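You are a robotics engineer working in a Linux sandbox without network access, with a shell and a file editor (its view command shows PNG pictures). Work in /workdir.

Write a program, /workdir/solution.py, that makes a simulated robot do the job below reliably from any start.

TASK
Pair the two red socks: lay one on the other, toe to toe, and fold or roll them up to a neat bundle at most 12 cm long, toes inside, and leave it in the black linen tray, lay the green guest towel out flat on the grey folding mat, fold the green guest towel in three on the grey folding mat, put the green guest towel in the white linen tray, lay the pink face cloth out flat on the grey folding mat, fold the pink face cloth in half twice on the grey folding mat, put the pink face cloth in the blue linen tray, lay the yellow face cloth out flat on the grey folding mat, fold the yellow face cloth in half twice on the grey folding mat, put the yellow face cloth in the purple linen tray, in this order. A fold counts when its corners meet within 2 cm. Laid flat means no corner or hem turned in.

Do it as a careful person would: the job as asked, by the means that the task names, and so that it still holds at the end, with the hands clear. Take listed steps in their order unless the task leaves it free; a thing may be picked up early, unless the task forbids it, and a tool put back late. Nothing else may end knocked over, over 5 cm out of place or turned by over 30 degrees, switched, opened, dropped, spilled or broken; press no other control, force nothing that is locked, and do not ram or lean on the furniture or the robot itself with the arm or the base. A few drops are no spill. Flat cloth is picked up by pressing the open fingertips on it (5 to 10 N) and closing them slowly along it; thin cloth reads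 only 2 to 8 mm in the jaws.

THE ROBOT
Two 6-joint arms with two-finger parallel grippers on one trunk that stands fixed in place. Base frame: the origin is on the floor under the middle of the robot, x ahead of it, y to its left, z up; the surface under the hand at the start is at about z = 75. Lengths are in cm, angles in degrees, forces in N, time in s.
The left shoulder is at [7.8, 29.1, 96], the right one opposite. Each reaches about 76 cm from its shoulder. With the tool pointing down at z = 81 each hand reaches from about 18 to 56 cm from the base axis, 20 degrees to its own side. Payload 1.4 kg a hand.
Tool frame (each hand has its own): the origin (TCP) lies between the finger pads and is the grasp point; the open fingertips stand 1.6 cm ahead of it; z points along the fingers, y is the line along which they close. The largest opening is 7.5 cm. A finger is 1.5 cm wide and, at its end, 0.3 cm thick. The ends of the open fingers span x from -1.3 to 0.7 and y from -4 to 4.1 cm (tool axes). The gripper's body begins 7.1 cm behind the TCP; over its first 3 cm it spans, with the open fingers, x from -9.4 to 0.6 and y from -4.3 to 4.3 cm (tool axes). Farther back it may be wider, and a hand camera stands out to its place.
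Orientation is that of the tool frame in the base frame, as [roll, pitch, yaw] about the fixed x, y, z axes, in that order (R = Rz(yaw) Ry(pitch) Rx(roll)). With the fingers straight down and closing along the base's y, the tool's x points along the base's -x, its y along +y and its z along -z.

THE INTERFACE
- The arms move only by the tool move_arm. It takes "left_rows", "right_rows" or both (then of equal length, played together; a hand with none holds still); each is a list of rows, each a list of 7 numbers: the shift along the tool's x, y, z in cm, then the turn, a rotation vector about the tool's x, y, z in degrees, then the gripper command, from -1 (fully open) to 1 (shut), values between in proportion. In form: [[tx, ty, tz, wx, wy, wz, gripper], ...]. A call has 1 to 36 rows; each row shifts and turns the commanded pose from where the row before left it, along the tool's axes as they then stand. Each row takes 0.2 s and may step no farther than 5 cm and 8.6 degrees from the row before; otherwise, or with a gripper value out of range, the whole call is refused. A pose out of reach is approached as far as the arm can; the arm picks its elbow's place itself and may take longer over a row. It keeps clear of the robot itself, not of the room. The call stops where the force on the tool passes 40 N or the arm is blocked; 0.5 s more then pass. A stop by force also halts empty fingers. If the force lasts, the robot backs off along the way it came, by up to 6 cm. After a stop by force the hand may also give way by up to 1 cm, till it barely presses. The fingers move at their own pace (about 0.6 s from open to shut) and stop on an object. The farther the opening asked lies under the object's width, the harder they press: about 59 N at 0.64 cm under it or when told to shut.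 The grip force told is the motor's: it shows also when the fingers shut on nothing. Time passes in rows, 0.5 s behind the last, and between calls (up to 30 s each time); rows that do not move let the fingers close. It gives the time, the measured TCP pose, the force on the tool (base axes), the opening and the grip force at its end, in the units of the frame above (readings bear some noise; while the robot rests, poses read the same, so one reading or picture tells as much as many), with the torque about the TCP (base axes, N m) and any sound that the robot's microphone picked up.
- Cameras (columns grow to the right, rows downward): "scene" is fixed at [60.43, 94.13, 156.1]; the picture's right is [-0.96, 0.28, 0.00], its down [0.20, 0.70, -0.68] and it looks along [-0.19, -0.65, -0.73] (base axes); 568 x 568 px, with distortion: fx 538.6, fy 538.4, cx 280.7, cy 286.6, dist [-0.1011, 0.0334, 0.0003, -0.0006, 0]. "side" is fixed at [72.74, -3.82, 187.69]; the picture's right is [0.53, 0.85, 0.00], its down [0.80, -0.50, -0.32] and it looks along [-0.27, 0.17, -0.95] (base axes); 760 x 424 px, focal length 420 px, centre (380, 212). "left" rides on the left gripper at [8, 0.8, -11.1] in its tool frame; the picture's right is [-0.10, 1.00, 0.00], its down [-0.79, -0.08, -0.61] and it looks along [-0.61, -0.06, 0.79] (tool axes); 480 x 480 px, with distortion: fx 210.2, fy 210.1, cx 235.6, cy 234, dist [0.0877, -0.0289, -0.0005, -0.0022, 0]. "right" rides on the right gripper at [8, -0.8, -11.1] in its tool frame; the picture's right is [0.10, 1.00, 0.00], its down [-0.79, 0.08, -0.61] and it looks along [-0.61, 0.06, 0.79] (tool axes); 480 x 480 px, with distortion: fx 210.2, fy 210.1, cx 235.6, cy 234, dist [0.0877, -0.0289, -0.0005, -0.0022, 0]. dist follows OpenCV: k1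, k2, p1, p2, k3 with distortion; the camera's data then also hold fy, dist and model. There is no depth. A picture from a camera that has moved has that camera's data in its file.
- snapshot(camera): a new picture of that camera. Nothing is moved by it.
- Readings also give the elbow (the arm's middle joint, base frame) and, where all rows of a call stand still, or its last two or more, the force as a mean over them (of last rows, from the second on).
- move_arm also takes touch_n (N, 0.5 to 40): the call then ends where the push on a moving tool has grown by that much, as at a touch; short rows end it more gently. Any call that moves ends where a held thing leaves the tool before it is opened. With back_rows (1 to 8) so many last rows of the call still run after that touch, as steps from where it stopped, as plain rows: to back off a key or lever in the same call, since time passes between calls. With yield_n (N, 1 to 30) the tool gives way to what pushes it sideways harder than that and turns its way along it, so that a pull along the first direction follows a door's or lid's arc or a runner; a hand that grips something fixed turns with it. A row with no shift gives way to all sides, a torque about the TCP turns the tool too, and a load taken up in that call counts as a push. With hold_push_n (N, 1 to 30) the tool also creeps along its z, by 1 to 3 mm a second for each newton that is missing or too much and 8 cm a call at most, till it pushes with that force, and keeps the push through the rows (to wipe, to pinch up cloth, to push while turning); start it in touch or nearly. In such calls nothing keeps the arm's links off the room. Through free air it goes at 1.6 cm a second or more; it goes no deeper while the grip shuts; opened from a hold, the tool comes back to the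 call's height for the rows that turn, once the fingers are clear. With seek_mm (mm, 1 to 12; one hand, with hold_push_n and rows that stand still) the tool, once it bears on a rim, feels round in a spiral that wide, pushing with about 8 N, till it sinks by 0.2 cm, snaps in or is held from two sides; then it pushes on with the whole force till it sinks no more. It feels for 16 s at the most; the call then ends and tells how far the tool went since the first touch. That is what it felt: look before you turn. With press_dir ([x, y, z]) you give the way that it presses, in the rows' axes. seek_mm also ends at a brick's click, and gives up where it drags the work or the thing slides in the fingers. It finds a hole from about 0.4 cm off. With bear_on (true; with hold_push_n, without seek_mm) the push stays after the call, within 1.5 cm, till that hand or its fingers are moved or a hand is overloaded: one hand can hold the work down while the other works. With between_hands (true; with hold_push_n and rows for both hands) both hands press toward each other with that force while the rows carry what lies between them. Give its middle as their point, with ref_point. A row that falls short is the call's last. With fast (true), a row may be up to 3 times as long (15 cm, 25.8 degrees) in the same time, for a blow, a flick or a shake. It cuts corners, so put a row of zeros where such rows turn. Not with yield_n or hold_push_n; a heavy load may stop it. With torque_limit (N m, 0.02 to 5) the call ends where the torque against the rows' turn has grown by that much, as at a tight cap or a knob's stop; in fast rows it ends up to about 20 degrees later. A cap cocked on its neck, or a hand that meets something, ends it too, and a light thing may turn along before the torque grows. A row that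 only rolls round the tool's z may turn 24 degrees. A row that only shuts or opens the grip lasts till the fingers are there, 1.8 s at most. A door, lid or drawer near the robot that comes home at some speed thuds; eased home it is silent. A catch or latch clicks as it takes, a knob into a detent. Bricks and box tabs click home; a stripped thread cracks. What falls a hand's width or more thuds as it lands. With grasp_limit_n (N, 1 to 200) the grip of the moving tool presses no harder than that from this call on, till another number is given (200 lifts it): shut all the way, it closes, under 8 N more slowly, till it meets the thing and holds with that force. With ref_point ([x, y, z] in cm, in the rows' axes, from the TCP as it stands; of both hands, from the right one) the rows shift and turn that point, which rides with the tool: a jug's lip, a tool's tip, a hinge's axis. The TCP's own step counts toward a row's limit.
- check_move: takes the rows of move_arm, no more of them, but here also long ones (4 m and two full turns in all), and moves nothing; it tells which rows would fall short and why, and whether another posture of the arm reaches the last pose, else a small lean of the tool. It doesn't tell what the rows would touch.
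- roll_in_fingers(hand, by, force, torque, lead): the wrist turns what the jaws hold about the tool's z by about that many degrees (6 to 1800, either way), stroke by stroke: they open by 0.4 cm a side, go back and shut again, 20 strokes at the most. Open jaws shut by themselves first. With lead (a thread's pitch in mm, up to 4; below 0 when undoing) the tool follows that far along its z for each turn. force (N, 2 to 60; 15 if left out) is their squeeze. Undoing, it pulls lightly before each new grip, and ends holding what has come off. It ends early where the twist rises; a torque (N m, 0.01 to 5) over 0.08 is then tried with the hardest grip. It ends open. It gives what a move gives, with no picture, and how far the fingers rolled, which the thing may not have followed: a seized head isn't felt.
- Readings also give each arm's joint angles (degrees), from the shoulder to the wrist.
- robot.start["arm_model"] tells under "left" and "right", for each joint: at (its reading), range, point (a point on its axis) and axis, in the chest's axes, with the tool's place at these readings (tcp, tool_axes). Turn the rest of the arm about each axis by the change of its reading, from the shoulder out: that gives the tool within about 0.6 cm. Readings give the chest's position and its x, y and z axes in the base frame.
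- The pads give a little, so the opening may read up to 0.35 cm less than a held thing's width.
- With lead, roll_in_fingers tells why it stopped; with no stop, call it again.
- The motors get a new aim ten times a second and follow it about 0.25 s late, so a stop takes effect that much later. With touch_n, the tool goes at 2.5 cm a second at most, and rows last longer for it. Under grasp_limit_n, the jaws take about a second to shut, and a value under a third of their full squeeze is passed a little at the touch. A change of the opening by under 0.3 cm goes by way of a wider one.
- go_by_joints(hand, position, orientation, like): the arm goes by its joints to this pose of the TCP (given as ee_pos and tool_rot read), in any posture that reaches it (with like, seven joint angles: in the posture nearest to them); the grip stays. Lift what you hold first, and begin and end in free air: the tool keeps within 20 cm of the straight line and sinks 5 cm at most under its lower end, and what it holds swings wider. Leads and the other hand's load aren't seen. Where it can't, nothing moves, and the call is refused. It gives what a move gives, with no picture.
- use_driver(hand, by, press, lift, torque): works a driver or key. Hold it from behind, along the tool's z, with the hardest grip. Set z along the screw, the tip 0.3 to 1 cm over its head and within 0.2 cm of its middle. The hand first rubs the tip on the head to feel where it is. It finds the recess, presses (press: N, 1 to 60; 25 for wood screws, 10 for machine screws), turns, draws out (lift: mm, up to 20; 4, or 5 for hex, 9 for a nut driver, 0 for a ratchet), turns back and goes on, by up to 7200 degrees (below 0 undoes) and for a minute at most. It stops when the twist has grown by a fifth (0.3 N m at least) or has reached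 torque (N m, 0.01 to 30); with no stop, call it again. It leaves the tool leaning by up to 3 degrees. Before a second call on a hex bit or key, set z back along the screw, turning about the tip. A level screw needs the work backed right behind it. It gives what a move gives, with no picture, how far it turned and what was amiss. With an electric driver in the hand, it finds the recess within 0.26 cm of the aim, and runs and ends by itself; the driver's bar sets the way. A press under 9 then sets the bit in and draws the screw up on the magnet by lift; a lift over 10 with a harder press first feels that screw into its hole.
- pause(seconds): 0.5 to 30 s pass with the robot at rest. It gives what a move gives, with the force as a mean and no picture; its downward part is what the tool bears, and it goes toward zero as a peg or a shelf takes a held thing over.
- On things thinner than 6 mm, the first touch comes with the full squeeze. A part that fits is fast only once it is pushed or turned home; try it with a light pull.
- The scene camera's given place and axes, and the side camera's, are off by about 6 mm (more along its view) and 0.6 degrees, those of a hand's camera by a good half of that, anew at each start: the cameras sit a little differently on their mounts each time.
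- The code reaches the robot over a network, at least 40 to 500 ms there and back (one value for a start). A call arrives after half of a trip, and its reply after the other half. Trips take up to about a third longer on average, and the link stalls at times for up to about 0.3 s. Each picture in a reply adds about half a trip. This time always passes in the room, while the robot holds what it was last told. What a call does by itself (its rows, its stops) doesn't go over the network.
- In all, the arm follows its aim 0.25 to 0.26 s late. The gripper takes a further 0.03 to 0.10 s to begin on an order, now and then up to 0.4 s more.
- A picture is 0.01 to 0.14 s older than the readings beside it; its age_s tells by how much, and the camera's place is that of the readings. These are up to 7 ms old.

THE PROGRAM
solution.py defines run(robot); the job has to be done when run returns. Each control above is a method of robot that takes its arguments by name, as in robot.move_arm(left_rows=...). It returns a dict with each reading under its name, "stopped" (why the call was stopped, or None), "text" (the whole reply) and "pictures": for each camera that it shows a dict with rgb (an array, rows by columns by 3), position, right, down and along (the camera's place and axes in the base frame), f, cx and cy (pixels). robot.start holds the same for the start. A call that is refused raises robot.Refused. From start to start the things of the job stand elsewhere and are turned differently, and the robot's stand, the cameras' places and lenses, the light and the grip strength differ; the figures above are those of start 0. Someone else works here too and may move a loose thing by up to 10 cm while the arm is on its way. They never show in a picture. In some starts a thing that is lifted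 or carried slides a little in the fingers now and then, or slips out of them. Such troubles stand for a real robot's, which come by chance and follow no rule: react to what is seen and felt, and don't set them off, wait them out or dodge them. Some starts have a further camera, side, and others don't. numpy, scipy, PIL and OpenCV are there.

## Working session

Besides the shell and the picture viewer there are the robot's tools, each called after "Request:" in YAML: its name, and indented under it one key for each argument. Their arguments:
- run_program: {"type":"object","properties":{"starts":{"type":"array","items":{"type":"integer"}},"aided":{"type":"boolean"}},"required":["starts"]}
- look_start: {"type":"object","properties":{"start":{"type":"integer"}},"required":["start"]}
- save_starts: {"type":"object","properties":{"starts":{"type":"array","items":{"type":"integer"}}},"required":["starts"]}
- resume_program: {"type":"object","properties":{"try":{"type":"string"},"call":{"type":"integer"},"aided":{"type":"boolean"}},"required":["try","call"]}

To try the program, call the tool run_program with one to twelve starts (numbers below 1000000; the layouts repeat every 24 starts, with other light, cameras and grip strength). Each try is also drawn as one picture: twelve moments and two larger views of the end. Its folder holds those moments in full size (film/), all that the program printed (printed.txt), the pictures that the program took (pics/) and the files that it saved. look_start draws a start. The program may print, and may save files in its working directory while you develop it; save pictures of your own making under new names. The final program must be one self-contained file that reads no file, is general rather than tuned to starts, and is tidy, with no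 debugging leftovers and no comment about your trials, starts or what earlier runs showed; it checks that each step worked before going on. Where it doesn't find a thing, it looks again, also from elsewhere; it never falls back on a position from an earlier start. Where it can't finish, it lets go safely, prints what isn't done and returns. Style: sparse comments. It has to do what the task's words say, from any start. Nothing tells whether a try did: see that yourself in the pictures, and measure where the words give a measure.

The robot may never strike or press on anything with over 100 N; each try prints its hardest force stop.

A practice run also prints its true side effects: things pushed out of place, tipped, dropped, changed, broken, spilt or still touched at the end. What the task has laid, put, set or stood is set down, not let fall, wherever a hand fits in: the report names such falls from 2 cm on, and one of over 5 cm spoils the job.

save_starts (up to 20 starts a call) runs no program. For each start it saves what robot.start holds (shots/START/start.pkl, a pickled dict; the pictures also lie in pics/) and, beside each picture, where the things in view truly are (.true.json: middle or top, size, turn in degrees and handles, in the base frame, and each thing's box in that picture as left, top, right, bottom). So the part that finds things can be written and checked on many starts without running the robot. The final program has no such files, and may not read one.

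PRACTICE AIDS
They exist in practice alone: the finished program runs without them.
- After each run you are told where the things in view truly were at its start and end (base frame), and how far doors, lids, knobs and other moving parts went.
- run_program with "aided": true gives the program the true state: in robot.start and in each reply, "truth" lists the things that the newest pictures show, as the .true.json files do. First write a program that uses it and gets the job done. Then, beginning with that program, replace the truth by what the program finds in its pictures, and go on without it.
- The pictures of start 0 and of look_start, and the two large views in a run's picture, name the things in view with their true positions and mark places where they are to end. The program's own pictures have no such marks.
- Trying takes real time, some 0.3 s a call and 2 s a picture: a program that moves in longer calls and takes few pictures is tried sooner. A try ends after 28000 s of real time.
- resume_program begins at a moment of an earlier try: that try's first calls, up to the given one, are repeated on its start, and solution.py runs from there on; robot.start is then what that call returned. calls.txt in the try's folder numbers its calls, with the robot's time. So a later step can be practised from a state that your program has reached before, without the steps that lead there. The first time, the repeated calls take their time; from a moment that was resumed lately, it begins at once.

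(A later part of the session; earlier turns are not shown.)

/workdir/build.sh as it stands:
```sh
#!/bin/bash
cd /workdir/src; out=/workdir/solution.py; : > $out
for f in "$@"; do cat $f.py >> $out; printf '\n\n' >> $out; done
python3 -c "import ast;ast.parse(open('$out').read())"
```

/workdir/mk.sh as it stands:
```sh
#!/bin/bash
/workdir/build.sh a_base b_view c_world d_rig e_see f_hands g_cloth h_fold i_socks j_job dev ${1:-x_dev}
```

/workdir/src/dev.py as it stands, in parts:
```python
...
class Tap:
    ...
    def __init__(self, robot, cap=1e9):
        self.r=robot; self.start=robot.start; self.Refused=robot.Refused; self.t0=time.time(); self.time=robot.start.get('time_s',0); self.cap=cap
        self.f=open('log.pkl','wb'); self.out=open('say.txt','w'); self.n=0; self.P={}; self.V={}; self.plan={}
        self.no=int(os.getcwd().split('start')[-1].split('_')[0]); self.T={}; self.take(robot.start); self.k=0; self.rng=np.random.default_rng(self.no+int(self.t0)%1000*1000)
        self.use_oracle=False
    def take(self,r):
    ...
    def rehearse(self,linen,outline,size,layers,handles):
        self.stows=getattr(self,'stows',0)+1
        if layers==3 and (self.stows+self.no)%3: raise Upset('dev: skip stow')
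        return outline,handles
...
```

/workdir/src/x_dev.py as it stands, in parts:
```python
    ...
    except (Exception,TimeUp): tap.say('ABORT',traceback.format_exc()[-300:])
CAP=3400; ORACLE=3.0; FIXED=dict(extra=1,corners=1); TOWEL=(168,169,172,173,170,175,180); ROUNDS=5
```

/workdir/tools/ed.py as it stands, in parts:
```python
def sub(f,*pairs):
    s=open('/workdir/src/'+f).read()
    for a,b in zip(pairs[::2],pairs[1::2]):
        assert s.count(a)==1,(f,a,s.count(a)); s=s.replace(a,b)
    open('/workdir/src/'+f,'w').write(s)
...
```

```bash
cd /workdir && export OMP_NUM_THREADS=1 && python3 - <<'E'
exec(open('/workdir/tools/ed.py').read())
sub('dev.py',"self.stows=getattr(self,'stows',0)+1","self.stows+=1")
sub('dev.py',"self.use_oracle=False","self.use_oracle=False; self.stows=0")
E
./mk.sh && sed -i 's/ROUNDS=5/ROUNDS=1/; s/TOWEL=(168/TOWEL=(0,4,2,168/' solution.py && (timeout 280 python3 tools/fake.py 2 PLAN,UPSET,DONE,FAIL,Error,END,ABORT > /tmp/d0.txt 2>&1 & timeout 280 python3 tools/fake.py 3 PLAN,UPSET,DONE,FAIL,Error,END,ABORT > /tmp/d3.txt 2>&1; wait); head -40 /tmp/d0.txt; tail -22 /tmp/d3.txt
```

```text
[#18 50/3] DONE socks
[#42 102/14] PLAN part 2.78 ['left','right'] [-0.0,1.0] {'short': 2.2}
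[#63 138/18] PLAN third 3.82 ['left','right'] [0.0,-1.0] {'short': 0.4}
[#84 177/20] PLAN stow 1.43 ['left'] [-1.0,0.0] {'sbite': 4.3,'sdip': 20.0,'ahead': 0.3,'hdip': 15.0}
[#103 208/22] DONE green guest towel
[#104 212/22] END
cpu 21.416595905
[#722 1383/60] PLAN half 1.58 ['right','left'] [1.0,-0.0] {'tuck': 1.15,'short': 0.8,'asym': -0.3}
[#740 1413/61] PLAN quarter 0.05 ['right'] [-0.0,1.0] {'inset': 2.7,'wide': 0.6,'past': 0.5}
[#755 1438/62] PLAN stow 0.11 ['left'] [0.0,1.0] {'sbite': 4.3,'sdip': 20.0,'ahead': 0.3,'hdip': 15.0}
[#775 1470/63] UPSET the yellow face cloth isn't in its tray
[#799 1524/66] PLAN half 1.5 ['right','left'] [1.0,0.0] {'tuck': 1.15,'short': 0.8,'asym': -0.3}
[#819 1555/67] PLAN quarter 0.08 ['right'] [-0.0,1.0] {'inset': 2.7,'wide': 0.6,'past': 0.5}
[#830 1575/68] UPSET the yellow face cloth lies askew
[#854 1628/70] PLAN half 1.51 ['right','left'] [1.0,0.0] {'tuck': 1.15,'short': 0.8,'asym': 0.3}
[#874 1660/72] PLAN quarter 0.09 ['right'] [-0.0,1.0] {'inset': 2.7,'wide': 0.6,'past': 0.5}
[#885 1679/73] UPSET the yellow face cloth lies askew
[#909 1733/75] PLAN half 1.5 ['right','left'] [1.0,0.1] {'tuck': 1.15,'short': 0.8,'asym': -0.3}
[#929 1765/76] PLAN quarter 0.08 ['right'] [-0.0,1.0] {'inset': 2.7,'wide': 0.6,'past': 0.5}
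[#940 1784/77] UPSET the yellow face cloth lies askew
[#964 1839/79] PLAN half 1.62 ['right','left'] [1.0,-0.0] {'tuck': 1.15,'short': 0.8,'asym': -0.3}
[#982 1869/80] PLAN quarter 0.05 ['right'] [0.0,1.0] {'inset': 2.7,'wide': 0.6,'past': 0.5}
[#997 1894/82] PLAN stow 0.11 ['left'] [-0.0,1.0] {'sbite': 4.3,'sdip': 20.0,'ahead': 0.3,'hdip': 15.0}
[#1017 1927/83] UPSET the yellow face cloth isn't in its tray
[#1041 1981/85] PLAN half 1.72 ['right','left'] [1.0,-0.0] {'tuck': 1.15,'short': 0.8,'asym': 0.3}
[#1059 2011/87] PLAN quarter 0.05 ['right'] [0.0,1.0] {'inset': 2.7,'wide': 0.6,'past': 0.5}
[#1070 2031/87] UPSET the yellow face cloth lies askew
[#1094 2084/90] PLAN half 1.5 ['right','left'] [1.0,0.1] {'tuck': 1.15,'short': 0.8,'asym': -0.3}
cpu 117.185102062
```

```bash
cd /workdir && ./mk.sh && tail -3 solution.py && rm -rf src_041 && cp -r src src_041
```

```text
CAP=3400; ORACLE=3.0; FIXED=dict(extra=1,corners=1); TOWEL=(168,169,172,173,170,175,180); ROUNDS=5
```

Request:
run_program:
  starts: [168,169,170,171,172,173,174,175,176,177,178,180]
  aided: true

```text
start 168: the program ran to its end; ended at 826 s after 346 calls; force stops 0; side effects: wash sock0 on the floor; wash sock1 on the floor; wash green is still touched; picture: runs/041_start168/film.png
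truly, at the start (base frame, cm): linen sock top [71.1, 40.1, 75.4], turned 102.0 degrees; red sock middle [26.3, 3.8, 75.7], its own corners (two of the hem, then the upper outer ends) [[18.8, -8.7, 75.8], [32.4, 1.3, 75.8], [29.8, 18.6, 75.8], [24.3, 17.4, 76.0]], the middle of its top edge [25.0, 1.2, 75.4], 100% lying open; red sock middle [43.6, 9.7, 75.7], its own corners (two of the hem, then the upper outer ends) [[37.6, -3.5, 75.8], [50.0, 7.9, 75.8], [45.6, 24.8, 75.8], [40.2, 23.1, 76.0]], the middle of its top edge [42.7, 7.0, 75.4], 100% lying open; green guest towel middle [63.0, 19.0, 77.6], its own corners [[64.6, 26.9, 75.3], [71.3, 18.8, 75.7], [54.6, 8.6, 75.4], [66.5, 24.7, 80.6]], 22% lying open; grey folding mat top [34.0, 7.2, 75.3], turned 90.0 degrees; linen towel top [33.0, 38.7, 75.4], turned -90.0 degrees; pink face cloth middle [30.8, -25.2, 77.0], its own corners [[24.7, -19.0, 76.2], [28.1, -26.4, 75.3], [23.2, -33.8, 75.7], [28.0, -17.8, 75.8]], 31% lying open; linen pink top [26.0, 57.1, 75.4], turned -94.0 degrees; yellow face cloth middle [63.2, -6.9, 76.8], its own corners [[72.9, -8.3, 77.5], [67.7, -13.5, 75.3], [55.5, -16.9, 77.1], [69.3, -1.5, 75.3]], 31% lying open; linen yellow top [44.0, 56.4, 75.4], turned -90.0 degrees; white linen tray middle [33.0, 38.7, 76.5], turned -90.0 degrees; blue linen tray middle [26.0, 57.1, 76.5], turned -94.0 degrees; purple linen tray middle [44.0, 56.4, 76.5], turned -90.0 degrees
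truly, at the end (base frame, cm): linen sock top [71.1, 40.1, 75.4], turned 102.0 degrees; red sock middle [-12.8, 71.0, 0.6], its own corners (two of the hem, then the upper outer ends) [[-20.1, 67.1, 1.1], [-6.0, 69.3, 0.2], [-15.2, 81.9, 0.2], [-18.0, 79.4, 1.2]], the middle of its top edge [-11.2, 66.2, 0.1], 80% lying open; red sock middle [-13.6, 68.1, 1.2], its own corners (two of the hem, then the upper outer ends) [[-7.7, 57.5, 0.7], [-10.4, 72.2, 1.0], [-22.1, 75.8, 0.9], [-22.4, 72.3, 0.1]], the middle of its top edge [-13.5, 66.5, 1.6], 72% lying open; green guest towel middle [37.1, 0.5, 76.7], its own corners [[48.5, -5.7, 80.8], [27.0, -5.5, 83.4], [24.4, 17.1, 76.6], [49.6, 17.8, 75.7]], 73% lying open; grey folding mat top [34.0, 7.2, 75.3], turned 90.0 degrees; linen towel top [32.9, 38.7, 75.4], turned -90.0 degrees; pink face cloth middle [30.9, -25.0, 76.9], its own corners [[24.6, -19.0, 75.9], [28.1, -26.4, 75.3], [23.2, -33.9, 75.3], [29.2, -15.5, 75.6]], 32% lying open; linen pink top [26.0, 57.1, 75.4], turned -94.0 degrees; yellow face cloth middle [63.2, -6.9, 76.8], its own corners [[72.9, -8.3, 77.5], [67.7, -13.5, 75.3], [55.5, -17.0, 77.1], [69.3, -1.5, 75.3]], 31% lying open; linen yellow top [44.0, 56.4, 75.4], turned -90.0 degrees
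truly, parts that move: light switch rocker turns from -7 (shut) to 7 (open) degrees: -7 at the start, -7 to -7 on the way, -7 at the end

start 169: the program ran to its end; ended at 792 s after 316 calls; force stops 0; side effects: wash sock0 on the floor; wash sock1 on the floor; picture: runs/041_start169/film.png
truly, at the start (base frame, cm): linen sock top [70.8, 32.0, 75.4], turned -168.0 degrees; red sock middle [25.7, -1.5, 75.7], its own corners (two of the hem, then the upper outer ends) [[19.5, -14.6, 75.8], [32.0, -3.4, 75.8], [27.8, 13.6, 75.8], [22.4, 11.9, 76.0]], the middle of its top edge [24.7, -4.2, 75.4], 100% lying open; red sock middle [42.1, 5.1, 75.7], its own corners (two of the hem, then the upper outer ends) [[35.1, -7.7, 75.8], [48.3, 2.8, 75.8], [45.1, 20.0, 75.8], [39.6, 18.6, 76.0]], the middle of its top edge [40.9, 2.5, 75.4], 100% lying open; green guest towel middle [60.0, 10.7, 77.8], its own corners [[60.6, 17.4, 75.3], [68.4, 11.6, 75.8], [52.4, -0.5, 75.4], [63.4, 16.9, 80.5]], 22% lying open; grey folding mat top [34.0, 2.2, 75.3], turned 90.0 degrees; linen towel top [32.3, 33.0, 75.4], turned -88.0 degrees; pink face cloth middle [38.4, -30.9, 77.1], its own corners [[31.6, -25.2, 76.1], [35.1, -32.7, 75.3], [32.4, -38.1, 80.0], [35.8, -23.2, 76.5]], 26% lying open; linen pink top [24.3, 53.9, 75.4], turned -87.0 degrees; yellow face cloth middle [60.1, -23.4, 76.6], its own corners [[68.0, -17.3, 76.1], [67.1, -27.6, 75.3], [61.1, -35.6, 75.3], [62.2, -13.3, 75.3]], 35% lying open; linen yellow top [44.0, 51.4, 75.4], turned -90.0 degrees; white linen tray middle [32.3, 33.0, 76.5], turned -88.0 degrees
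truly, at the end (base frame, cm): linen sock top [70.8, 32.0, 75.4], turned -168.0 degrees; red sock middle [-13.2, 62.0, 0.6], its own corners (two of the hem, then the upper outer ends) [[-23.4, 53.2, 0.9], [-9.2, 59.7, 2.3], [-7.7, 74.6, 0.6], [-12.6, 73.8, 0.6]], the middle of its top edge [-13.4, 58.2, 0.1], 82% lying open; red sock middle [-21.0, 58.8, 0.6], its own corners (two of the hem, then the upper outer ends) [[-7.4, 64.0, 1.3], [-23.5, 62.8, 0.1], [-32.9, 51.4, 0.2], [-30.7, 49.3, 1.0]], the middle of its top edge [-18.0, 59.3, 0.3], 90% lying open; green guest towel middle [36.8, 2.6, 75.6], its own corners [[24.5, -17.5, 75.9], [50.2, -16.7, 75.6], [48.3, 22.8, 75.6], [23.8, 21.3, 77.3]], 100% lying open; grey folding mat top [34.0, 2.2, 75.3], turned 90.0 degrees; linen towel top [31.6, 33.7, 75.4], turned -90.0 degrees; pink face cloth middle [38.4, -30.9, 77.1], its own corners [[31.6, -25.2, 76.1], [35.1, -32.7, 75.3], [32.4, -38.1, 80.0], [35.8, -23.2, 76.5]], 26% lying open; linen pink top [24.3, 53.9, 75.4], turned -87.0 degrees; yellow face cloth middle [60.1, -23.4, 76.6], its own corners [[68.0, -17.2, 76.1], [67.1, -27.6, 75.3], [61.1, -35.6, 75.3], [62.2, -13.3, 75.3]], 35% lying open; linen yellow top [44.0, 51.4, 75.4], turned -90.0 degrees; white linen tray middle [31.6, 33.7, 76.5], turned -90.0 degrees
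truly, parts that move: light switch rocker turns from -7 (shut) to 7 (open) degrees: -7 at the start, -7 to -7 on the way, -7 at the end

start 170: the program ran to its end; ended at 735 s after 311 calls; force stops 1, the hardest at 41 N; side effects: wash sock0 on the floor; wash sock1 on the floor; wash green is still touched; picture: runs/041_start170/film.png
truly, at the start (base frame, cm): linen sock top [67.1, 10.3, 75.4], turned 88.0 degrees; red sock middle [27.5, -12.9, 75.7], its own corners (two of the hem, then the upper outer ends) [[19.4, -25.0, 75.8], [33.5, -15.7, 75.8], [31.9, 1.7, 75.8], [26.3, 0.8, 76.0]], the middle of its top edge [26.2, -15.4, 75.4], 100% lying open; red sock middle [43.4, -18.2, 75.7], its own corners (two of the hem, then the upper outer ends) [[37.3, -31.5, 75.8], [49.8, -20.1, 75.8], [45.4, -3.1, 75.9], [40.0, -4.9, 76.0]], the middle of its top edge [42.5, -20.9, 75.4], 100% lying open; green guest towel middle [61.5, -11.6, 77.9], its own corners [[62.5, -4.4, 75.3], [69.8, -11.3, 75.8], [54.2, -22.7, 75.4], [65.0, -6.0, 80.0]], 21% lying open; grey folding mat top [34.0, -17.8, 75.3], turned 90.0 degrees; linen towel top [33.0, 13.7, 75.4], turned -90.0 degrees; pink face cloth middle [41.8, -49.9, 77.0], its own corners [[34.7, -44.4, 76.1], [39.0, -52.0, 75.3], [37.7, -60.7, 75.3], [37.8, -42.9, 76.4]], 30% lying open; linen pink top [26.0, 31.4, 75.4], turned -90.0 degrees; yellow face cloth middle [59.5, -39.8, 76.9], its own corners [[67.6, -33.6, 77.5], [67.4, -42.6, 76.5], [61.3, -52.6, 76.8], [58.9, -31.2, 75.3]], 32% lying open; linen yellow top [45.2, 31.9, 75.4], turned -87.0 degrees; white linen tray middle [33.0, 13.7, 76.5], turned -90.0 degrees; blue linen tray middle [26.0, 31.4, 76.5], turned -90.0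 degrees; purple linen tray middle [45.2, 31.9, 76.5], turned -87.0 degrees
truly, at the end (base frame, cm): linen sock top [67.1, 10.3, 75.4], turned 88.0 degrees; red sock middle [-18.4, 75.2, 0.5], its own corners (two of the hem, then the upper outer ends) [[-22.7, 88.1, 0.6], [-12.0, 75.4, 0.8], [-21.8, 61.6, 0.6], [-25.1, 65.6, 0.8]], the middle of its top edge [-18.0, 77.4, 0.9], 86% lying open; red sock middle [-5.0, -61.9, 0.9], its own corners (two of the hem, then the upper outer ends) [[7.3, -58.4, 1.2], [-7.2, -60.0, 3.3], [-15.3, -68.2, 0.4], [-13.6, -63.2, 0.5]], the middle of its top edge [-3.4, -60.8, 0.6], 63% lying open; green guest towel middle [32.6, -20.3, 76.3], its own corners [[45.9, -32.9, 76.0], [39.3, -26.1, 75.6], [24.4, 1.5, 76.0], [34.1, -13.7, 75.6]], 51% lying open; grey folding mat top [34.0, -17.8, 75.3], turned 90.0 degrees; linen towel top [33.0, 13.7, 75.4], turned -90.0 degrees; pink face cloth middle [41.8, -49.9, 77.0], its own corners [[34.6, -44.4, 76.1], [39.0, -52.0, 75.3], [37.7, -60.7, 75.3], [37.8, -43.0, 76.3]], 30% lying open; linen pink top [26.0, 31.4, 75.4], turned -90.0 degrees; yellow face cloth middle [59.4, -39.8, 76.8], its own corners [[67.6, -33.5, 77.5], [67.4, -42.6, 76.5], [61.2, -52.7, 76.8], [57.9, -30.5, 75.3]], 33% lying open; linen yellow top [45.2, 31.9, 75.4], turned -87.0 degrees; white linen tray middle [33.0, 13.7, 76.5], turned -90.0 degrees; blue linen tray middle [26.0, 31.4, 76.5], turned -90.0 degrees; purple linen tray middle [45.2, 31.9, 76.5], turned -87.0 degrees; black linen tray middle [67.1, 10.3, 76.5], turned 88.0 degrees
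truly, parts that move: brown carton back bottom flap turns from 90 (shut) to 0 (open) degrees: 0 at the start, 0 to 0 on the way, 0 at the end; light switch rocker turns from -7 (shut) to 7 (open) degrees: -7 at the start, -7 to -7 on the way, -7 at the end

start 171: the program ran to its end; ended at 759 s after 294 calls; force stops 2, the hardest at 62 N; side effects: wash sock0 on the floor; wash sock1 is still touched; picture: runs/041_start171/film.png
truly, at the start (base frame, cm): linen sock top [63.9, 17.2, 75.4], turned 68.0 degrees; red sock middle [28.0, -18.2, 75.7], its own corners (two of the hem, then the upper outer ends) [[22.1, -31.5, 75.8], [34.4, -20.1, 75.8], [29.9, -3.1, 75.8], [24.5, -4.9, 76.0]], the middle of its top edge [27.1, -20.9, 75.4], 100% lying open; red sock middle [43.4, -18.2, 75.7], its own corners (two of the hem, then the upper outer ends) [[37.3, -31.5, 75.8], [49.8, -20.1, 75.8], [45.4, -3.1, 75.9], [40.0, -4.9, 76.0]], the middle of its top edge [42.5, -20.9, 75.4], 100% lying open; green guest towel middle [64.3, -11.5, 77.7], its own corners [[64.8, -4.9, 75.3], [72.6, -11.1, 75.8], [56.6, -21.8, 75.4], [67.5, -5.0, 80.3]], 21% lying open; grey folding mat top [34.0, -17.8, 75.3], turned 90.0 degrees; linen towel top [33.0, 13.7, 75.4], turned -90.0 degrees; pink face cloth middle [32.4, -50.8, 76.9], its own corners [[25.0, -45.8, 76.0], [29.5, -53.1, 75.3], [28.9, -61.4, 75.5], [29.0, -41.9, 76.3]], 29% lying open; linen pink top [26.0, 31.4, 75.4], turned -90.0 degrees; yellow face cloth middle [59.5, -42.9, 76.9], its own corners [[66.6, -35.5, 75.3], [67.0, -44.9, 75.5], [62.6, -55.1, 76.6], [58.3, -34.1, 75.3]], 34% lying open; linen yellow top [44.0, 31.4, 75.4], turned -90.0 degrees; white linen tray middle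 [33.0, 13.7, 76.5], turned -90.0 degrees; blue linen tray middle [26.0, 31.4, 76.5], turned -90.0 degrees; purple linen tray middle [44.0, 31.4, 76.5], turned -90.0 degrees
truly, at the end (base frame, cm): linen sock top [63.9, 17.2, 75.4], turned 68.0 degrees; red sock middle [-19.0, -56.8, 0.8], its own corners (two of the hem, then the upper outer ends) [[-21.7, -50.8, 1.0], [-14.6, -63.5, 0.8], [-27.7, -54.0, 0.2], [-24.3, -50.8, 0.8]], the middle of its top edge [-14.8, -59.1, 1.4], 65% lying open; red sock middle [40.0, -33.8, 76.1], its own corners (two of the hem, then the upper outer ends) [[42.7, -25.4, 75.5], [44.6, -35.3, 76.6], [36.3, -32.5, 76.0], [35.4, -33.5, 76.5]], the middle of its top edge [38.8, -33.4, 76.9], 53% lying open; green guest towel middle [64.1, -11.8, 77.5], its own corners [[64.8, -4.9, 75.3], [72.8, -11.0, 75.7], [56.6, -22.0, 75.4], [65.4, -4.8, 80.3]], 22% lying open; grey folding mat top [34.0, -17.8, 75.3], turned 90.0 degrees; linen towel top [33.0, 13.7, 75.4], turned -90.0 degrees; pink face cloth middle [38.0, -19.4, 76.0], its own corners [[25.6, -10.9, 75.8], [49.7, -6.6, 75.6], [43.9, -28.6, 75.6], [25.6, -28.5, 75.8]], 84% lying open; linen pink top [26.0, 31.4, 75.4], turned -90.0 degrees; yellow face cloth middle [59.5, -42.9, 76.8], its own corners [[66.8, -35.4, 75.3], [67.0, -44.9, 75.4], [62.5, -55.2, 76.7], [57.7, -33.6, 75.3]], 35% lying open; linen yellow top [44.0, 31.4, 75.4], turned -90.0 degrees; address label middle [37.5, 48.0, 82.5], turned -90.0 degrees; blue linen tray middle [26.0, 31.4, 76.5], turned -90.0 degrees; label feeder middle [40.1, 48.0, 78.7], turned -90.0 degrees; red tape gun middle [35.3, 62.9, 77.9], turned 2.0 degrees; purple linen tray middle [44.0, 31.4, 76.5], turned -90.0 degrees;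 brown carton right bottom flap middle [25.7, 79.5, 75.4], turned to -0.0 degrees (shut 90.0, open 0.0)
truly, parts that move: brown carton right bottom flap turns from 90 (shut) to 0 (open) degrees: -0 at the start, -0 to -0 on the way, -0 at the end; light switch rocker turns from -7 (shut) to 7 (open) degrees: -7 at the start, -7 to -7 on the way, -7 at the end

start 172: the program ran to its end; ended at 742 s after 294 calls; force stops 0; side effects: wash sock0 on the floor; wash sock1 on the floor; wash green is still touched; picture: runs/041_start172/film.png
truly, at the start (base frame, cm): linen sock top [70.8, 25.8, 75.4], turned -108.0 degrees; red sock middle [26.4, -6.8, 75.7], its own corners (two of the hem, then the upper outer ends) [[18.1, -18.8, 75.8], [32.3, -9.8, 75.8], [31.0, 7.7, 75.8], [25.4, 6.9, 76.0]], the middle of its top edge [25.0, -9.3, 75.4], 100% lying open; red sock middle [43.8, -9.3, 75.7], its own corners (two of the hem, then the upper outer ends) [[38.0, -22.7, 75.8], [50.2, -11.1, 75.8], [45.6, 5.8, 75.8], [40.2, 3.9, 76.0]], the middle of its top edge [42.9, -12.1, 75.4], 100% lying open; green guest towel middle [59.7, 0.3, 77.1], its own corners [[61.8, 6.8, 75.3], [69.2, 0.6, 75.7], [52.6, -10.5, 75.4], [47.9, 8.1, 75.6]], 31% lying open; grey folding mat top [34.0, -7.8, 75.3], turned 90.0 degrees; linen towel top [33.0, 23.7, 75.4], turned -90.0 degrees; pink face cloth middle [39.0, -41.2, 76.9], its own corners [[33.2, -33.4, 75.9], [36.5, -42.2, 75.3], [32.9, -51.6, 75.1], [38.4, -31.3, 75.4]], 33% lying open; linen pink top [26.0, 41.4, 75.4], turned -90.0 degrees; yellow face cloth middle [57.6, -28.4, 76.8], its own corners [[66.7, -23.6, 75.5], [63.3, -33.6, 75.3], [57.1, -40.6, 75.3], [59.4, -19.1, 75.3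]], 33% lying open; linen yellow top [43.8, 41.6, 75.4], turned -91.0 degrees; white linen tray middle [33.0, 23.7, 76.5], turned -90.0 degrees; blue linen tray middle [26.0, 41.4, 76.5], turned -90.0 degrees
truly, at the end (base frame, cm): linen sock top [70.8, 25.8, 75.4], turned -108.0 degrees; red sock middle [-16.0, 64.6, 0.9], its own corners (two of the hem, then the upper outer ends) [[-3.3, 59.2, 0.4], [-15.1, 66.4, 0.1], [-29.6, 67.3, 0.2], [-28.9, 67.7, 2.7]], the middle of its top edge [-13.1, 64.2, 1.6], 78% lying open; red sock middle [-15.9, -72.8, 0.6], its own corners (two of the hem, then the upper outer ends) [[-28.1, -80.1, 0.5], [-13.1, -76.2, 0.3], [-7.1, -62.1, 0.8], [-11.6, -61.2, 0.7]], the middle of its top edge [-17.9, -74.3, 0.8], 81% lying open; green guest towel middle [54.4, -14.1, 91.6], its own corners [[55.1, -17.3, 75.3], [59.4, -12.6, 90.1], [46.8, -15.1, 84.7], [52.4, 2.8, 101.5]], 24% lying open; grey folding mat top [34.0, -7.8, 75.3], turned 90.0 degrees; linen towel top [33.0, 23.7, 75.4], turned -90.0 degrees; pink face cloth middle [39.0, -41.1, 76.7], its own corners [[33.9, -32.9, 75.4], [36.5, -42.2, 75.3], [33.0, -51.6, 75.1], [39.9, -29.9, 75.3]], 34% lying open; linen pink top [26.0, 41.4, 75.4], turned -90.0 degrees; yellow face cloth middle [57.4, -28.3, 76.7], its own corners [[66.6, -23.4, 75.3], [63.3, -33.5, 75.3], [57.3, -40.7, 75.3], [58.5, -18.4, 75.3]], 34% lying open; linen yellow top [43.8, 41.6, 75.4], turned -91.0 degrees; light switch rocker middle [83.5, -20.0, 119.3], turned to -7.0 degrees (shut -7.0, open 7.0); white linen tray middle [33.0, 23.7, 76.5], turned -90.0 degrees; black linen tray middle [70.8, 25.8, 76.5], turned -108.0 degrees
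truly, parts that move: light switch rocker turns from -7 (shut) to 7 (open) degrees: -7 at the start, -7 to -7 on the way, -7 at the end

start 173: the program ran to its end; ended at 656 s after 296 calls; force stops 0; side effects: wash pink on the floor; wash sock0 on the floor; wash sock1 on the floor; wash green is still touched; picture: runs/041_start173/film.png
truly, at the start (base frame, cm): linen sock top [65.7, 47.6, 75.4], turned 157.0 degrees; red sock middle [26.6, 19.3, 75.7], its own corners (two of the hem, then the upper outer ends) [[18.6, 7.2, 75.8], [32.6, 16.5, 75.8], [30.8, 34.0, 75.8], [25.2, 33.0, 76.0]], the middle of its top edge [25.3, 16.8, 75.4], 100% lying open; red sock middle [42.3, 18.8, 75.7], its own corners (two of the hem, then the upper outer ends) [[36.2, 5.6, 75.8], [48.7, 16.9, 75.8], [44.3, 33.9, 75.8], [38.9, 32.2, 76.0]], the middle of its top edge [41.4, 16.1, 75.4], 100% lying open; green guest towel middle [60.9, 28.8, 77.1], its own corners [[61.9, 36.7, 75.3], [70.2, 30.3, 75.7], [55.8, 18.3, 75.4], [48.8, 35.5, 75.7]], 31% lying open; grey folding mat top [34.0, 17.2, 75.3], turned 90.0 degrees; linen towel top [33.0, 48.7, 75.4], turned -90.0 degrees; pink face cloth middle [38.6, -16.2, 77.2], its own corners [[32.7, -8.4, 76.1], [35.3, -17.4, 75.3], [43.7, -20.0, 78.8], [37.5, -6.0, 75.3]], 26% lying open; linen pink top [25.1, 66.9, 75.4], turned -93.0 degrees; yellow face cloth middle [56.9, -5.3, 76.9], its own corners [[66.5, -2.8, 77.2], [63.9, -9.9, 75.7], [54.1, -17.8, 76.0], [58.6, 2.9, 75.5]], 31% lying open; linen yellow top [44.0, 66.4, 75.4], turned -90.0 degrees; white linen tray middle [33.0, 48.7, 76.5], turned -90.0 degrees
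truly, at the end (base frame, cm): linen sock top [65.7, 47.6, 75.4], turned 157.0 degrees; red sock middle [-11.4, 65.6, 0.6], its own corners (two of the hem, then the upper outer ends) [[-20.2, 57.4, 2.1], [-6.8, 63.9, 0.4], [-9.4, 78.5, 0.3], [-13.7, 75.9, 0.8]], the middle of its top edge [-10.8, 61.6, 0.8], 80% lying open; red sock middle [-14.2, 67.3, 1.0], its own corners (two of the hem, then the upper outer ends) [[-27.5, 70.4, 0.6], [-15.3, 64.5, 0.1], [-0.4, 65.0, 0.2], [-0.6, 68.9, 1.0]], the middle of its top edge [-16.7, 68.3, 1.1], 82% lying open; green guest towel middle [52.2, -23.8, 71.8], its own corners [[46.8, -27.0, 69.8], [53.8, -11.5, 79.8], [50.9, -25.4, 66.0], [49.6, -29.4, 53.9]], 24% lying open; grey folding mat top [34.0, 17.2, 75.3], turned 90.0 degrees; linen towel top [33.0, 48.7, 75.4], turned -90.0 degrees; pink face cloth middle [28.5, -28.2, 0.7], its own corners [[23.4, -37.0, 1.1], [25.6, -14.2, 0.6], [16.3, -22.7, 0.3], [28.6, -43.4, 0.5]], 58% lying open; linen pink top [25.1, 66.9, 75.4], turned -93.0 degrees; yellow face cloth middle [57.2, -4.7, 76.7], its own corners [[66.7, -2.7, 76.7], [63.9, -10.5, 75.6], [55.4, -17.2, 75.3], [58.7, 4.5, 75.3]], 34% lying open; linen yellow top [44.0, 66.4, 75.4], turned -90.0 degrees; white linen tray middle [33.0, 48.7, 76.5], turned -90.0 degrees; blue linen tray middle [25.1, 66.9, 76.5], turned -93.0 degrees; purple linen tray middle [44.0, 66.4, 76.5], turned -90.0 degrees; address label middle [37.5, 83.0, 82.5], turned -90.0 degrees
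truly, parts that move: light switch rocker turns from -7 (shut) to 7 (open) degrees: -7 at the start, -7 to -7 on the way, -7 at the end

start 174: the program ran to its end; ended at 774 s after 305 calls; force stops 2, the hardest at 40 N; side effects: wash sock0 on the floor; wash sock1 on the floor; wash pink is still touched; picture: runs/041_start174/film.png
truly, at the start (base frame, cm): linen sock top [67.7, 37.4, 75.4], turned 50.0 degrees; red sock middle [27.4, 6.4, 75.7], its own corners (two of the hem, then the upper outer ends) [[20.0, -6.1, 75.8], [33.5, 4.0, 75.8], [30.8, 21.3, 75.8], [25.3, 20.0, 76.0]], the middle of its top edge [26.1, 3.9, 75.4], 100% lying open; red sock middle [43.3, 4.6, 75.7], its own corners (two of the hem, then the upper outer ends) [[37.3, -8.6, 75.8], [49.7, 2.8, 75.8], [45.3, 19.7, 75.8], [39.9, 18.0, 76.0]], the middle of its top edge [42.4, 1.9, 75.4], 100% lying open; green guest towel middle [61.6, 10.4, 77.0], its own corners [[64.8, 16.6, 75.3], [71.1, 9.2, 75.9], [53.0, 2.0, 75.4], [52.2, 19.9, 75.3]], 31% lying open; grey folding mat top [34.0, 2.2, 75.3], turned 90.0 degrees; linen towel top [32.4, 32.9, 75.4], turned -89.0 degrees; pink face cloth middle [38.7, -31.1, 76.9], its own corners [[31.2, -26.3, 76.1], [35.8, -33.5, 75.3], [35.5, -41.9, 75.2], [34.2, -23.3, 76.7]], 29% lying open; linen pink top [26.0, 51.4, 75.4], turned -90.0 degrees; yellow face cloth middle [61.5, -16.1, 76.5], its own corners [[70.2, -10.9, 75.7], [68.1, -21.2, 75.3], [60.7, -28.5, 75.3], [64.8, -6.5, 75.3]], 36% lying open; linen yellow top [44.5, 51.8, 75.4], turned -91.0 degrees; white linen tray middle [32.4, 32.9, 76.5], turned -89.0 degrees; blue linen tray middle [26.0, 51.4, 76.5], turned -90.0 degrees
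truly, at the end (base frame, cm): linen sock top [67.7, 37.4, 75.4], turned 50.0 degrees; red sock middle [-27.0, -58.6, 0.8], its own corners (two of the hem, then the upper outer ends) [[-41.0, -56.0, 0.6], [-27.4, -59.8, 0.1], [-14.5, -59.1, 0.2], [-15.1, -56.6, 0.8]], the middle of its top edge [-29.7, -58.9, 1.2], 66% lying open; red sock middle [-26.8, 64.8, 0.8], its own corners (two of the hem, then the upper outer ends) [[-38.9, 70.8, 1.0], [-28.6, 60.4, 0.1], [-13.7, 63.4, 0.7], [-15.5, 68.0, 0.7]], the middle of its top edge [-29.5, 64.5, 2.0], 73% lying open; green guest towel middle [61.6, 10.4, 77.0], its own corners [[64.8, 16.6, 75.3], [71.1, 9.2, 75.9], [53.0, 2.0, 75.4], [52.2, 19.9, 75.3]], 31% lying open; grey folding mat top [34.0, 2.2, 75.3], turned 90.0 degrees; linen towel top [32.4, 32.9, 75.4], turned -89.0 degrees; pink face cloth middle [25.4, 41.5, 89.3], its own corners [[20.8, 42.3, 82.0], [20.8, 44.5, 81.2], [20.2, 40.0, 85.6], [21.5, 40.5, 82.7]], 11% lying open; linen pink top [26.0, 51.4, 75.4], turned -90.0 degrees; yellow face cloth middle [45.1, 50.6, 76.7], its own corners [[39.9, 44.5, 78.1], [39.4, 44.5, 77.5], [39.0, 45.0, 76.1], [39.8, 46.1, 78.0]], 26% lying open; linen yellow top [44.5, 51.8, 75.4], turned -91.0 degrees; blue linen tray middle [26.0, 51.4, 76.5], turned -90.0 degrees; white linen tray middle [32.4, 32.9, 76.5], turned -89.0 degrees; purple linen tray middle [44.5, 51.8, 76.5], turned -91.0 degrees; address label middle [37.3, 68.3, 82.5], turned -92.0 degrees; label feeder middle [39.9, 68.2, 78.7], turned -92.0 degrees
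truly, parts that move: brown carton right bottom flap turns from 90 (shut) to 0 (open) degrees: -0 at the start, -0 to -0 on the way, -0 at the end

start 175: the program ran to its end; ended at 783 s after 311 calls; force stops 2, the hardest at 43 N; side effects: wash sock0 on the floor; wash sock1 on the floor; picture: runs/041_start175/film.png
truly, at the start (base frame, cm): linen sock top [65.7, 27.6, 75.4], turned -37.0 degrees; red sock middle [26.6, -8.8, 75.7], its own corners (two of the hem, then the upper outer ends) [[18.2, -20.7, 75.8], [32.5, -11.8, 75.8], [31.3, 5.6, 75.8], [25.7, 4.9, 76.0]], the middle of its top edge [25.2, -11.3, 75.4], 100% lying open; red sock middle [43.1, -11.6, 75.7], its own corners (two of the hem, then the upper outer ends) [[36.7, -24.5, 75.6], [49.4, -13.7, 75.8], [45.5, 3.4, 75.8], [40.0, 1.8, 76.0]], the middle of its top edge [42.1, -14.3, 75.4], 100% lying open; green guest towel middle [58.5, -0.9, 77.0], its own corners [[64.1, 9.4, 75.3], [68.5, -0.9, 75.9], [51.4, -9.3, 75.4], [47.0, 7.5, 75.6]], 34% lying open; grey folding mat top [34.0, -7.8, 75.3], turned 90.0 degrees; linen towel top [32.7, 23.2, 75.4], turned -91.0 degrees; pink face cloth middle [38.6, -41.1, 77.1], its own corners [[29.7, -37.6, 76.5], [35.2, -43.4, 75.3], [42.1, -40.7, 79.4], [34.2, -32.0, 76.4]], 25% lying open; linen pink top [25.4, 41.9, 75.4], turned -91.0 degrees; yellow face cloth middle [62.6, -32.4, 76.9], its own corners [[72.2, -31.2, 78.1], [68.3, -37.9, 75.3], [58.5, -44.5, 76.6], [66.4, -24.9, 75.3]], 31% lying open; linen yellow top [44.0, 41.4, 75.4], turned -90.0 degrees; white linen tray middle [32.7, 23.2, 76.5], turned -91.0 degrees; blue linen tray middle [25.4, 41.9, 76.5], turned -91.0 degrees; purple linen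 tray middle [44.0, 41.4, 76.5], turned -90.0 degrees; black linen tray middle [65.7, 27.6, 76.5], turned -37.0 degrees
truly, at the end (base frame, cm): linen sock top [65.7, 27.6, 75.4], turned -37.0 degrees; red sock middle [-21.2, 66.2, 0.6], its own corners (two of the hem, then the upper outer ends) [[-22.6, 58.1, 0.7], [-16.5, 72.8, 1.1], [-30.9, 66.8, 0.2], [-28.6, 63.0, 1.1]], the middle of its top edge [-15.9, 66.9, 0.9], 75% lying open; red sock middle [-1.5, -69.5, 0.6], its own corners (two of the hem, then the upper outer ends) [[-11.8, -79.0, 0.3], [0.1, -72.5, 0.1], [6.7, -58.1, 0.3], [2.6, -56.6, 1.0]], the middle of its top edge [-3.2, -71.5, 0.7], 84% lying open; green guest towel middle [37.2, -2.2, 75.9], its own corners [[24.7, -17.9, 75.7], [50.2, -17.4, 75.6], [48.5, -3.0, 76.6], [25.8, -2.8, 76.9]], 69% lying open; grey folding mat top [34.0, -7.8, 75.3], turned 90.0 degrees; linen towel top [32.7, 23.2, 75.4], turned -91.0 degrees; pink face cloth middle [38.3, -41.4, 76.9], its own corners [[29.8, -37.6, 76.5], [35.2, -43.4, 75.3], [35.6, -51.3, 77.3], [34.3, -31.9, 76.3]], 29% lying open; linen pink top [25.4, 41.9, 75.4], turned -91.0 degrees; yellow face cloth middle [62.6, -32.4, 76.9], its own corners [[72.2, -31.2, 78.1], [68.3, -37.9, 75.3], [58.5, -44.5, 76.6], [66.4, -24.9, 75.3]], 31% lying open; linen yellow top [44.0, 41.4, 75.4], turned -90.0 degrees; blue linen tray middle [25.4, 41.9, 76.5], turned -91.0 degrees; address label middle [37.5, 58.0, 82.5], turned -90.0 degrees; label feeder middle [40.1, 58.0, 78.7], turned -90.0 degrees; white linen tray middle [32.7, 23.2, 76.5], turned -91.0 degrees; purple linen tray middle [44.0, 41.4, 76.5], turned -90.0 degrees; red tape gun middle [35.4, 72.9, 77.9], turned 2.0 degrees
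truly, parts that move: light switch rocker turns from -7 (shut) to 7 (open) degrees: -7 at the start, -7 to -7 on the way, -7 at the end

start 176: the program ran to its end; ended at 764 s after 372 calls; force stops 3, the hardest at 40 N; side effects: wash sock0 on the floor; wash sock1 on the floor; wash yellow is still touched; picture: runs/041_start176/film.png
truly, at the start (base frame, cm): linen sock top [66.9, 27.2, 75.4], turned 122.0 degrees; red sock middle [28.3, -13.7, 75.7], its own corners (two of the hem, then the upper outer ends) [[20.9, -26.2, 75.8], [34.4, -16.2, 75.8], [31.8, 1.1, 75.8], [26.2, 0.0, 76.0]], the middle of its top edge [27.0, -16.3, 75.4], 100% lying open; red sock middle [43.4, -8.2, 75.7], its own corners (two of the hem, then the upper outer ends) [[37.3, -21.5, 75.8], [49.8, -10.1, 75.8], [45.4, 6.9, 75.9], [40.0, 5.1, 76.0]], the middle of its top edge [42.5, -10.9, 75.4], 100% lying open; green guest towel middle [64.9, 0.3, 77.0], its own corners [[72.0, 8.4, 75.3], [73.7, -2.6, 75.7], [55.1, -7.0, 75.4], [57.0, 11.6, 75.3]], 32% lying open; grey folding mat top [34.0, -7.8, 75.3], turned 90.0 degrees; linen towel top [33.0, 23.7, 75.4], turned -90.0 degrees; pink face cloth middle [34.5, -40.7, 77.1], its own corners [[26.0, -37.6, 76.6], [31.2, -43.1, 75.3], [36.1, -39.4, 79.6], [30.2, -31.7, 75.9]], 24% lying open; linen pink top [26.0, 41.4, 75.4], turned -90.0 degrees; yellow face cloth middle [58.5, -29.0, 76.8], its own corners [[66.5, -23.5, 75.3], [66.3, -32.3, 75.3], [58.8, -42.3, 76.0], [58.9, -19.8, 76.1]], 33% lying open; linen yellow top [44.0, 41.4, 75.4], turned -90.0 degrees; white linen tray middle [33.0, 23.7, 76.5], turned -90.0 degrees; blue linen tray middle [26.0, 41.4, 76.5], turned -90.0 degrees
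truly, at the end (base frame, cm): linen sock top [66.9, 27.2, 75.4], turned 122.0 degrees; red sock middle [-3.5, -74.1, 0.7], its own corners (two of the hem, then the upper outer ends) [[-14.5, -70.1, 0.4], [-7.2, -76.2, 0.1], [7.9, -75.2, 0.2], [8.6, -72.8, 0.6]], the middle of its top edge [-4.0, -73.6, 1.6], 72% lying open; red sock middle [-14.5, 70.2, 0.7], its own corners (two of the hem, then the upper outer ends) [[-4.4, 62.7, 1.8], [-14.3, 74.1, 2.4], [-27.8, 71.5, 0.2], [-25.2, 67.1, 0.8]], the middle of its top edge [-10.1, 71.5, 0.1], 81% lying open; green guest towel middle [64.9, 0.3, 77.0], its own corners [[72.0, 8.4, 75.3], [73.7, -2.6, 75.7], [55.1, -7.0, 75.4], [57.0, 11.6, 75.3]], 32% lying open; grey folding mat top [34.0, -7.8, 75.3], turned 90.0 degrees; linen towel top [33.0, 23.7, 75.4], turned -90.0 degrees; pink face cloth middle [26.4, 40.2, 76.7], its own corners [[20.0, 36.7, 77.5], [20.3, 34.1, 78.1], [20.5, 34.2, 76.8], [20.3, 35.5, 75.7]], 27% lying open; linen pink top [26.0, 41.4, 75.4], turned -90.0 degrees; yellow face cloth middle [32.6, -13.1, 76.0], its own corners [[45.9, -6.0, 75.6], [26.4, 1.2, 78.6], [32.5, -19.7, 75.6], [38.4, -28.9, 75.6]], 70% lying open; linen yellow top [44.0, 41.4, 75.4], turned -90.0 degrees; white linen tray middle [33.0, 23.7, 76.5], turned -90.0 degrees; blue linen tray middle [26.0, 41.4, 76.5], turned -90.0 degrees; purple linen tray middle [44.0, 41.4, 76.5], turned -90.0 degrees
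truly, parts that move: light switch rocker turns from -7 (shut) to 7 (open) degrees: -7 at the start, -7 to -7 on the way, -7 at the end

start 177: the program ran to its end; ended at 795 s after 329 calls; force stops 0; side effects: wash sock0 on the floor; wash sock1 on the floor; picture: runs/041_start177/film.png
truly, at the start (base frame, cm): linen sock top [65.2, 23.1, 75.4], turned -129.0 degrees; red sock middle [27.2, -4.6, 75.7], its own corners (two of the hem, then the upper outer ends) [[19.4, -16.9, 75.8], [33.2, -7.3, 75.8], [31.1, 10.1, 75.8], [25.5, 9.0, 76.0]], the middle of its top edge [25.8, -7.2, 75.4], 100% lying open; red sock middle [43.8, -6.8, 75.7], its own corners (two of the hem, then the upper outer ends) [[38.1, -20.2, 75.8], [50.2, -8.6, 75.8], [45.5, 8.3, 75.8], [40.1, 6.4, 76.0]], the middle of its top edge [42.9, -9.5, 75.4], 100% lying open; green guest towel middle [59.7, 0.9, 77.0], its own corners [[64.9, 10.6, 75.3], [69.6, 0.4, 75.6], [52.5, -7.5, 75.4], [48.7, 9.9, 75.6]], 33% lying open; grey folding mat top [34.0, -7.8, 75.3], turned 90.0 degrees; linen towel top [33.0, 23.7, 75.4], turned -90.0 degrees; pink face cloth middle [40.2, -39.6, 77.0], its own corners [[32.8, -34.1, 76.1], [37.2, -41.6, 75.3], [37.8, -51.3, 75.2], [36.0, -32.6, 76.5]], 29% lying open; linen pink top [26.0, 41.4, 75.4], turned -90.0 degrees; yellow face cloth middle [62.0, -25.9, 76.9], its own corners [[71.4, -22.3, 77.6], [69.4, -31.3, 75.3], [55.9, -37.2, 75.3], [65.7, -20.5, 75.9]], 35% lying open; linen yellow top [44.0, 41.4, 75.4], turned -90.0 degrees; white linen tray middle [33.0, 23.7, 76.5], turned -90.0 degrees; blue linen tray middle [26.0, 41.4, 76.5], turned -90.0 degrees
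truly, at the end (base frame, cm): linen sock top [65.2, 23.1, 75.4], turned -129.0 degrees; red sock middle [-25.7, 59.1, 0.7], its own corners (two of the hem, then the upper outer ends) [[-12.6, 63.1, 0.6], [-25.9, 58.5, 0.1], [-39.6, 57.2, 0.2], [-38.9, 59.2, 1.4]], the middle of its top edge [-22.4, 58.6, 1.4], 72% lying open; red sock middle [-20.0, 63.2, 1.3], its own corners (two of the hem, then the upper outer ends) [[-6.8, 58.4, 1.4], [-22.0, 60.9, 1.7], [-31.4, 69.5, 0.2], [-29.9, 70.9, 0.7]], the middle of its top edge [-17.6, 61.7, 2.0], 73% lying open; green guest towel middle [62.2, -1.8, 77.5], its own corners [[59.7, 9.1, 75.3], [71.0, 0.3, 75.3], [62.0, -7.6, 78.8], [55.8, -7.4, 75.3]], 22% lying open; grey folding mat top [34.0, -7.8, 75.3], turned 90.0 degrees; linen towel top [32.8, 26.4, 75.4], turned -94.0 degrees; pink face cloth middle [30.3, -10.2, 76.0], its own corners [[33.9, -23.6, 75.8], [30.1, -13.3, 76.6], [26.1, -0.4, 75.6], [44.7, -7.1, 75.6]], 69% lying open; linen pink top [26.6, 43.4, 75.4], turned -94.0 degrees; yellow face cloth middle [44.3, 40.8, 76.8], its own corners [[37.2, 37.6, 77.1], [38.5, 35.9, 76.9], [39.0, 35.3, 78.0], [38.3, 35.3, 75.7]], 26% lying open; linen yellow top [44.1, 42.3, 75.4], turned -93.0 degrees; white linen tray middle [32.8, 26.4, 76.5], turned -94.0 degrees; blue linen tray middle [26.6, 43.4, 76.5], turned -94.0 degrees; purple linen tray middle [44.1, 42.3, 76.5], turned -93.0 degrees

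start 178: the simulator could not run this start; take another

start 180: the program ran to its end; ended at 735 s after 299 calls; force stops 0; side effects: wash sock0 on the floor; wash sock1 on the floor; wash green is still touched; picture: runs/041_start180/film.png
truly, at the start (base frame, cm): linen sock top [67.0, 57.1, 75.4], turned -135.0 degrees; red sock middle [27.5, 13.7, 75.7], its own corners (two of the hem, then the upper outer ends) [[21.7, 0.3, 75.8], [33.9, 11.9, 75.8], [29.2, 28.8, 75.8], [23.8, 26.9, 76.0]], the middle of its top edge [26.6, 10.9, 75.4], 100% lying open; red sock middle [43.4, 11.7, 75.7], its own corners (two of the hem, then the upper outer ends) [[37.3, -1.5, 75.8], [49.8, 9.9, 75.8], [45.4, 26.8, 75.9], [40.0, 25.1, 76.0]], the middle of its top edge [42.5, 9.0, 75.4], 100% lying open; green guest towel middle [62.0, 19.6, 77.0], its own corners [[61.2, 28.0, 75.3], [71.1, 23.5, 75.9], [57.5, 8.1, 75.4], [48.2, 23.3, 76.9]], 33% lying open; grey folding mat top [34.0, 12.2, 75.3], turned 90.0 degrees; linen towel top [33.0, 43.7, 75.4], turned -90.0 degrees; pink face cloth middle [34.8, -20.5, 77.1], its own corners [[26.2, -17.2, 76.7], [31.3, -22.8, 75.3], [36.9, -18.7, 79.5], [30.2, -11.6, 76.4]], 24% lying open; linen pink top [26.0, 61.4, 75.4], turned -90.0 degrees; yellow face cloth middle [58.6, -10.8, 76.8], its own corners [[67.3, -5.6, 76.9], [65.8, -14.2, 75.3], [58.1, -23.2, 75.5], [61.1, -1.6, 75.3]], 34% lying open; linen yellow top [44.0, 61.4, 75.4], turned -90.0 degrees; white linen tray middle [33.0, 43.7, 76.5], turned -90.0 degrees
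truly, at the end (base frame, cm): linen sock top [67.0, 57.1, 75.4], turned -135.0 degrees; red sock middle [-5.0, 65.9, 0.6], its own corners (two of the hem, then the upper outer ends) [[-0.8, 52.9, 0.5], [-10.0, 66.6, 0.1], [-3.1, 78.9, 0.3], [0.3, 75.3, 0.6]], the middle of its top edge [-5.4, 63.2, 1.4], 80% lying open; red sock middle [-15.6, 69.2, 1.1], its own corners (two of the hem, then the upper outer ends) [[-28.3, 74.8, 0.4], [-17.7, 66.9, 0.1], [-3.2, 65.1, 0.2], [-2.0, 67.6, 1.8]], the middle of its top edge [-18.0, 70.3, 2.2], 75% lying open; green guest towel middle [33.1, 10.2, 76.7], its own corners [[35.1, 19.8, 77.1], [27.2, 30.5, 75.5], [27.7, -5.1, 77.3], [39.8, -3.4, 75.6]], 41% lying open; grey folding mat top [34.0, 12.2, 75.3], turned 90.0 degrees; linen towel top [33.0, 43.7, 75.4], turned -90.0 degrees; pink face cloth middle [34.9, -20.2, 77.0], its own corners [[26.2, -17.2, 76.8], [31.3, -22.8, 75.3], [37.2, -18.4, 79.4], [31.9, -10.0, 75.4]], 25% lying open; linen pink top [26.0, 61.4, 75.4], turned -90.0 degrees; yellow face cloth middle [58.5, -10.6, 76.8], its own corners [[67.3, -5.6, 77.0], [65.8, -14.2, 75.3], [58.1, -23.2, 75.6], [61.2, -1.1, 75.3]], 34% lying open; linen yellow top [44.0, 61.4, 75.4], turned -90.0 degrees; white linen tray middle [33.0, 43.7, 76.5], turned -90.0 degrees; blue linen tray middle [26.0, 61.4, 76.5], turned -90.0 degrees; purple linen tray middle [44.0, 61.4, 76.5], turned -90.0 degrees
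truly, parts that move: light switch rocker turns from -7 (shut) to 7 (open) degrees: -7 at the start, -7 to -7 on the way, -7 at the end
```

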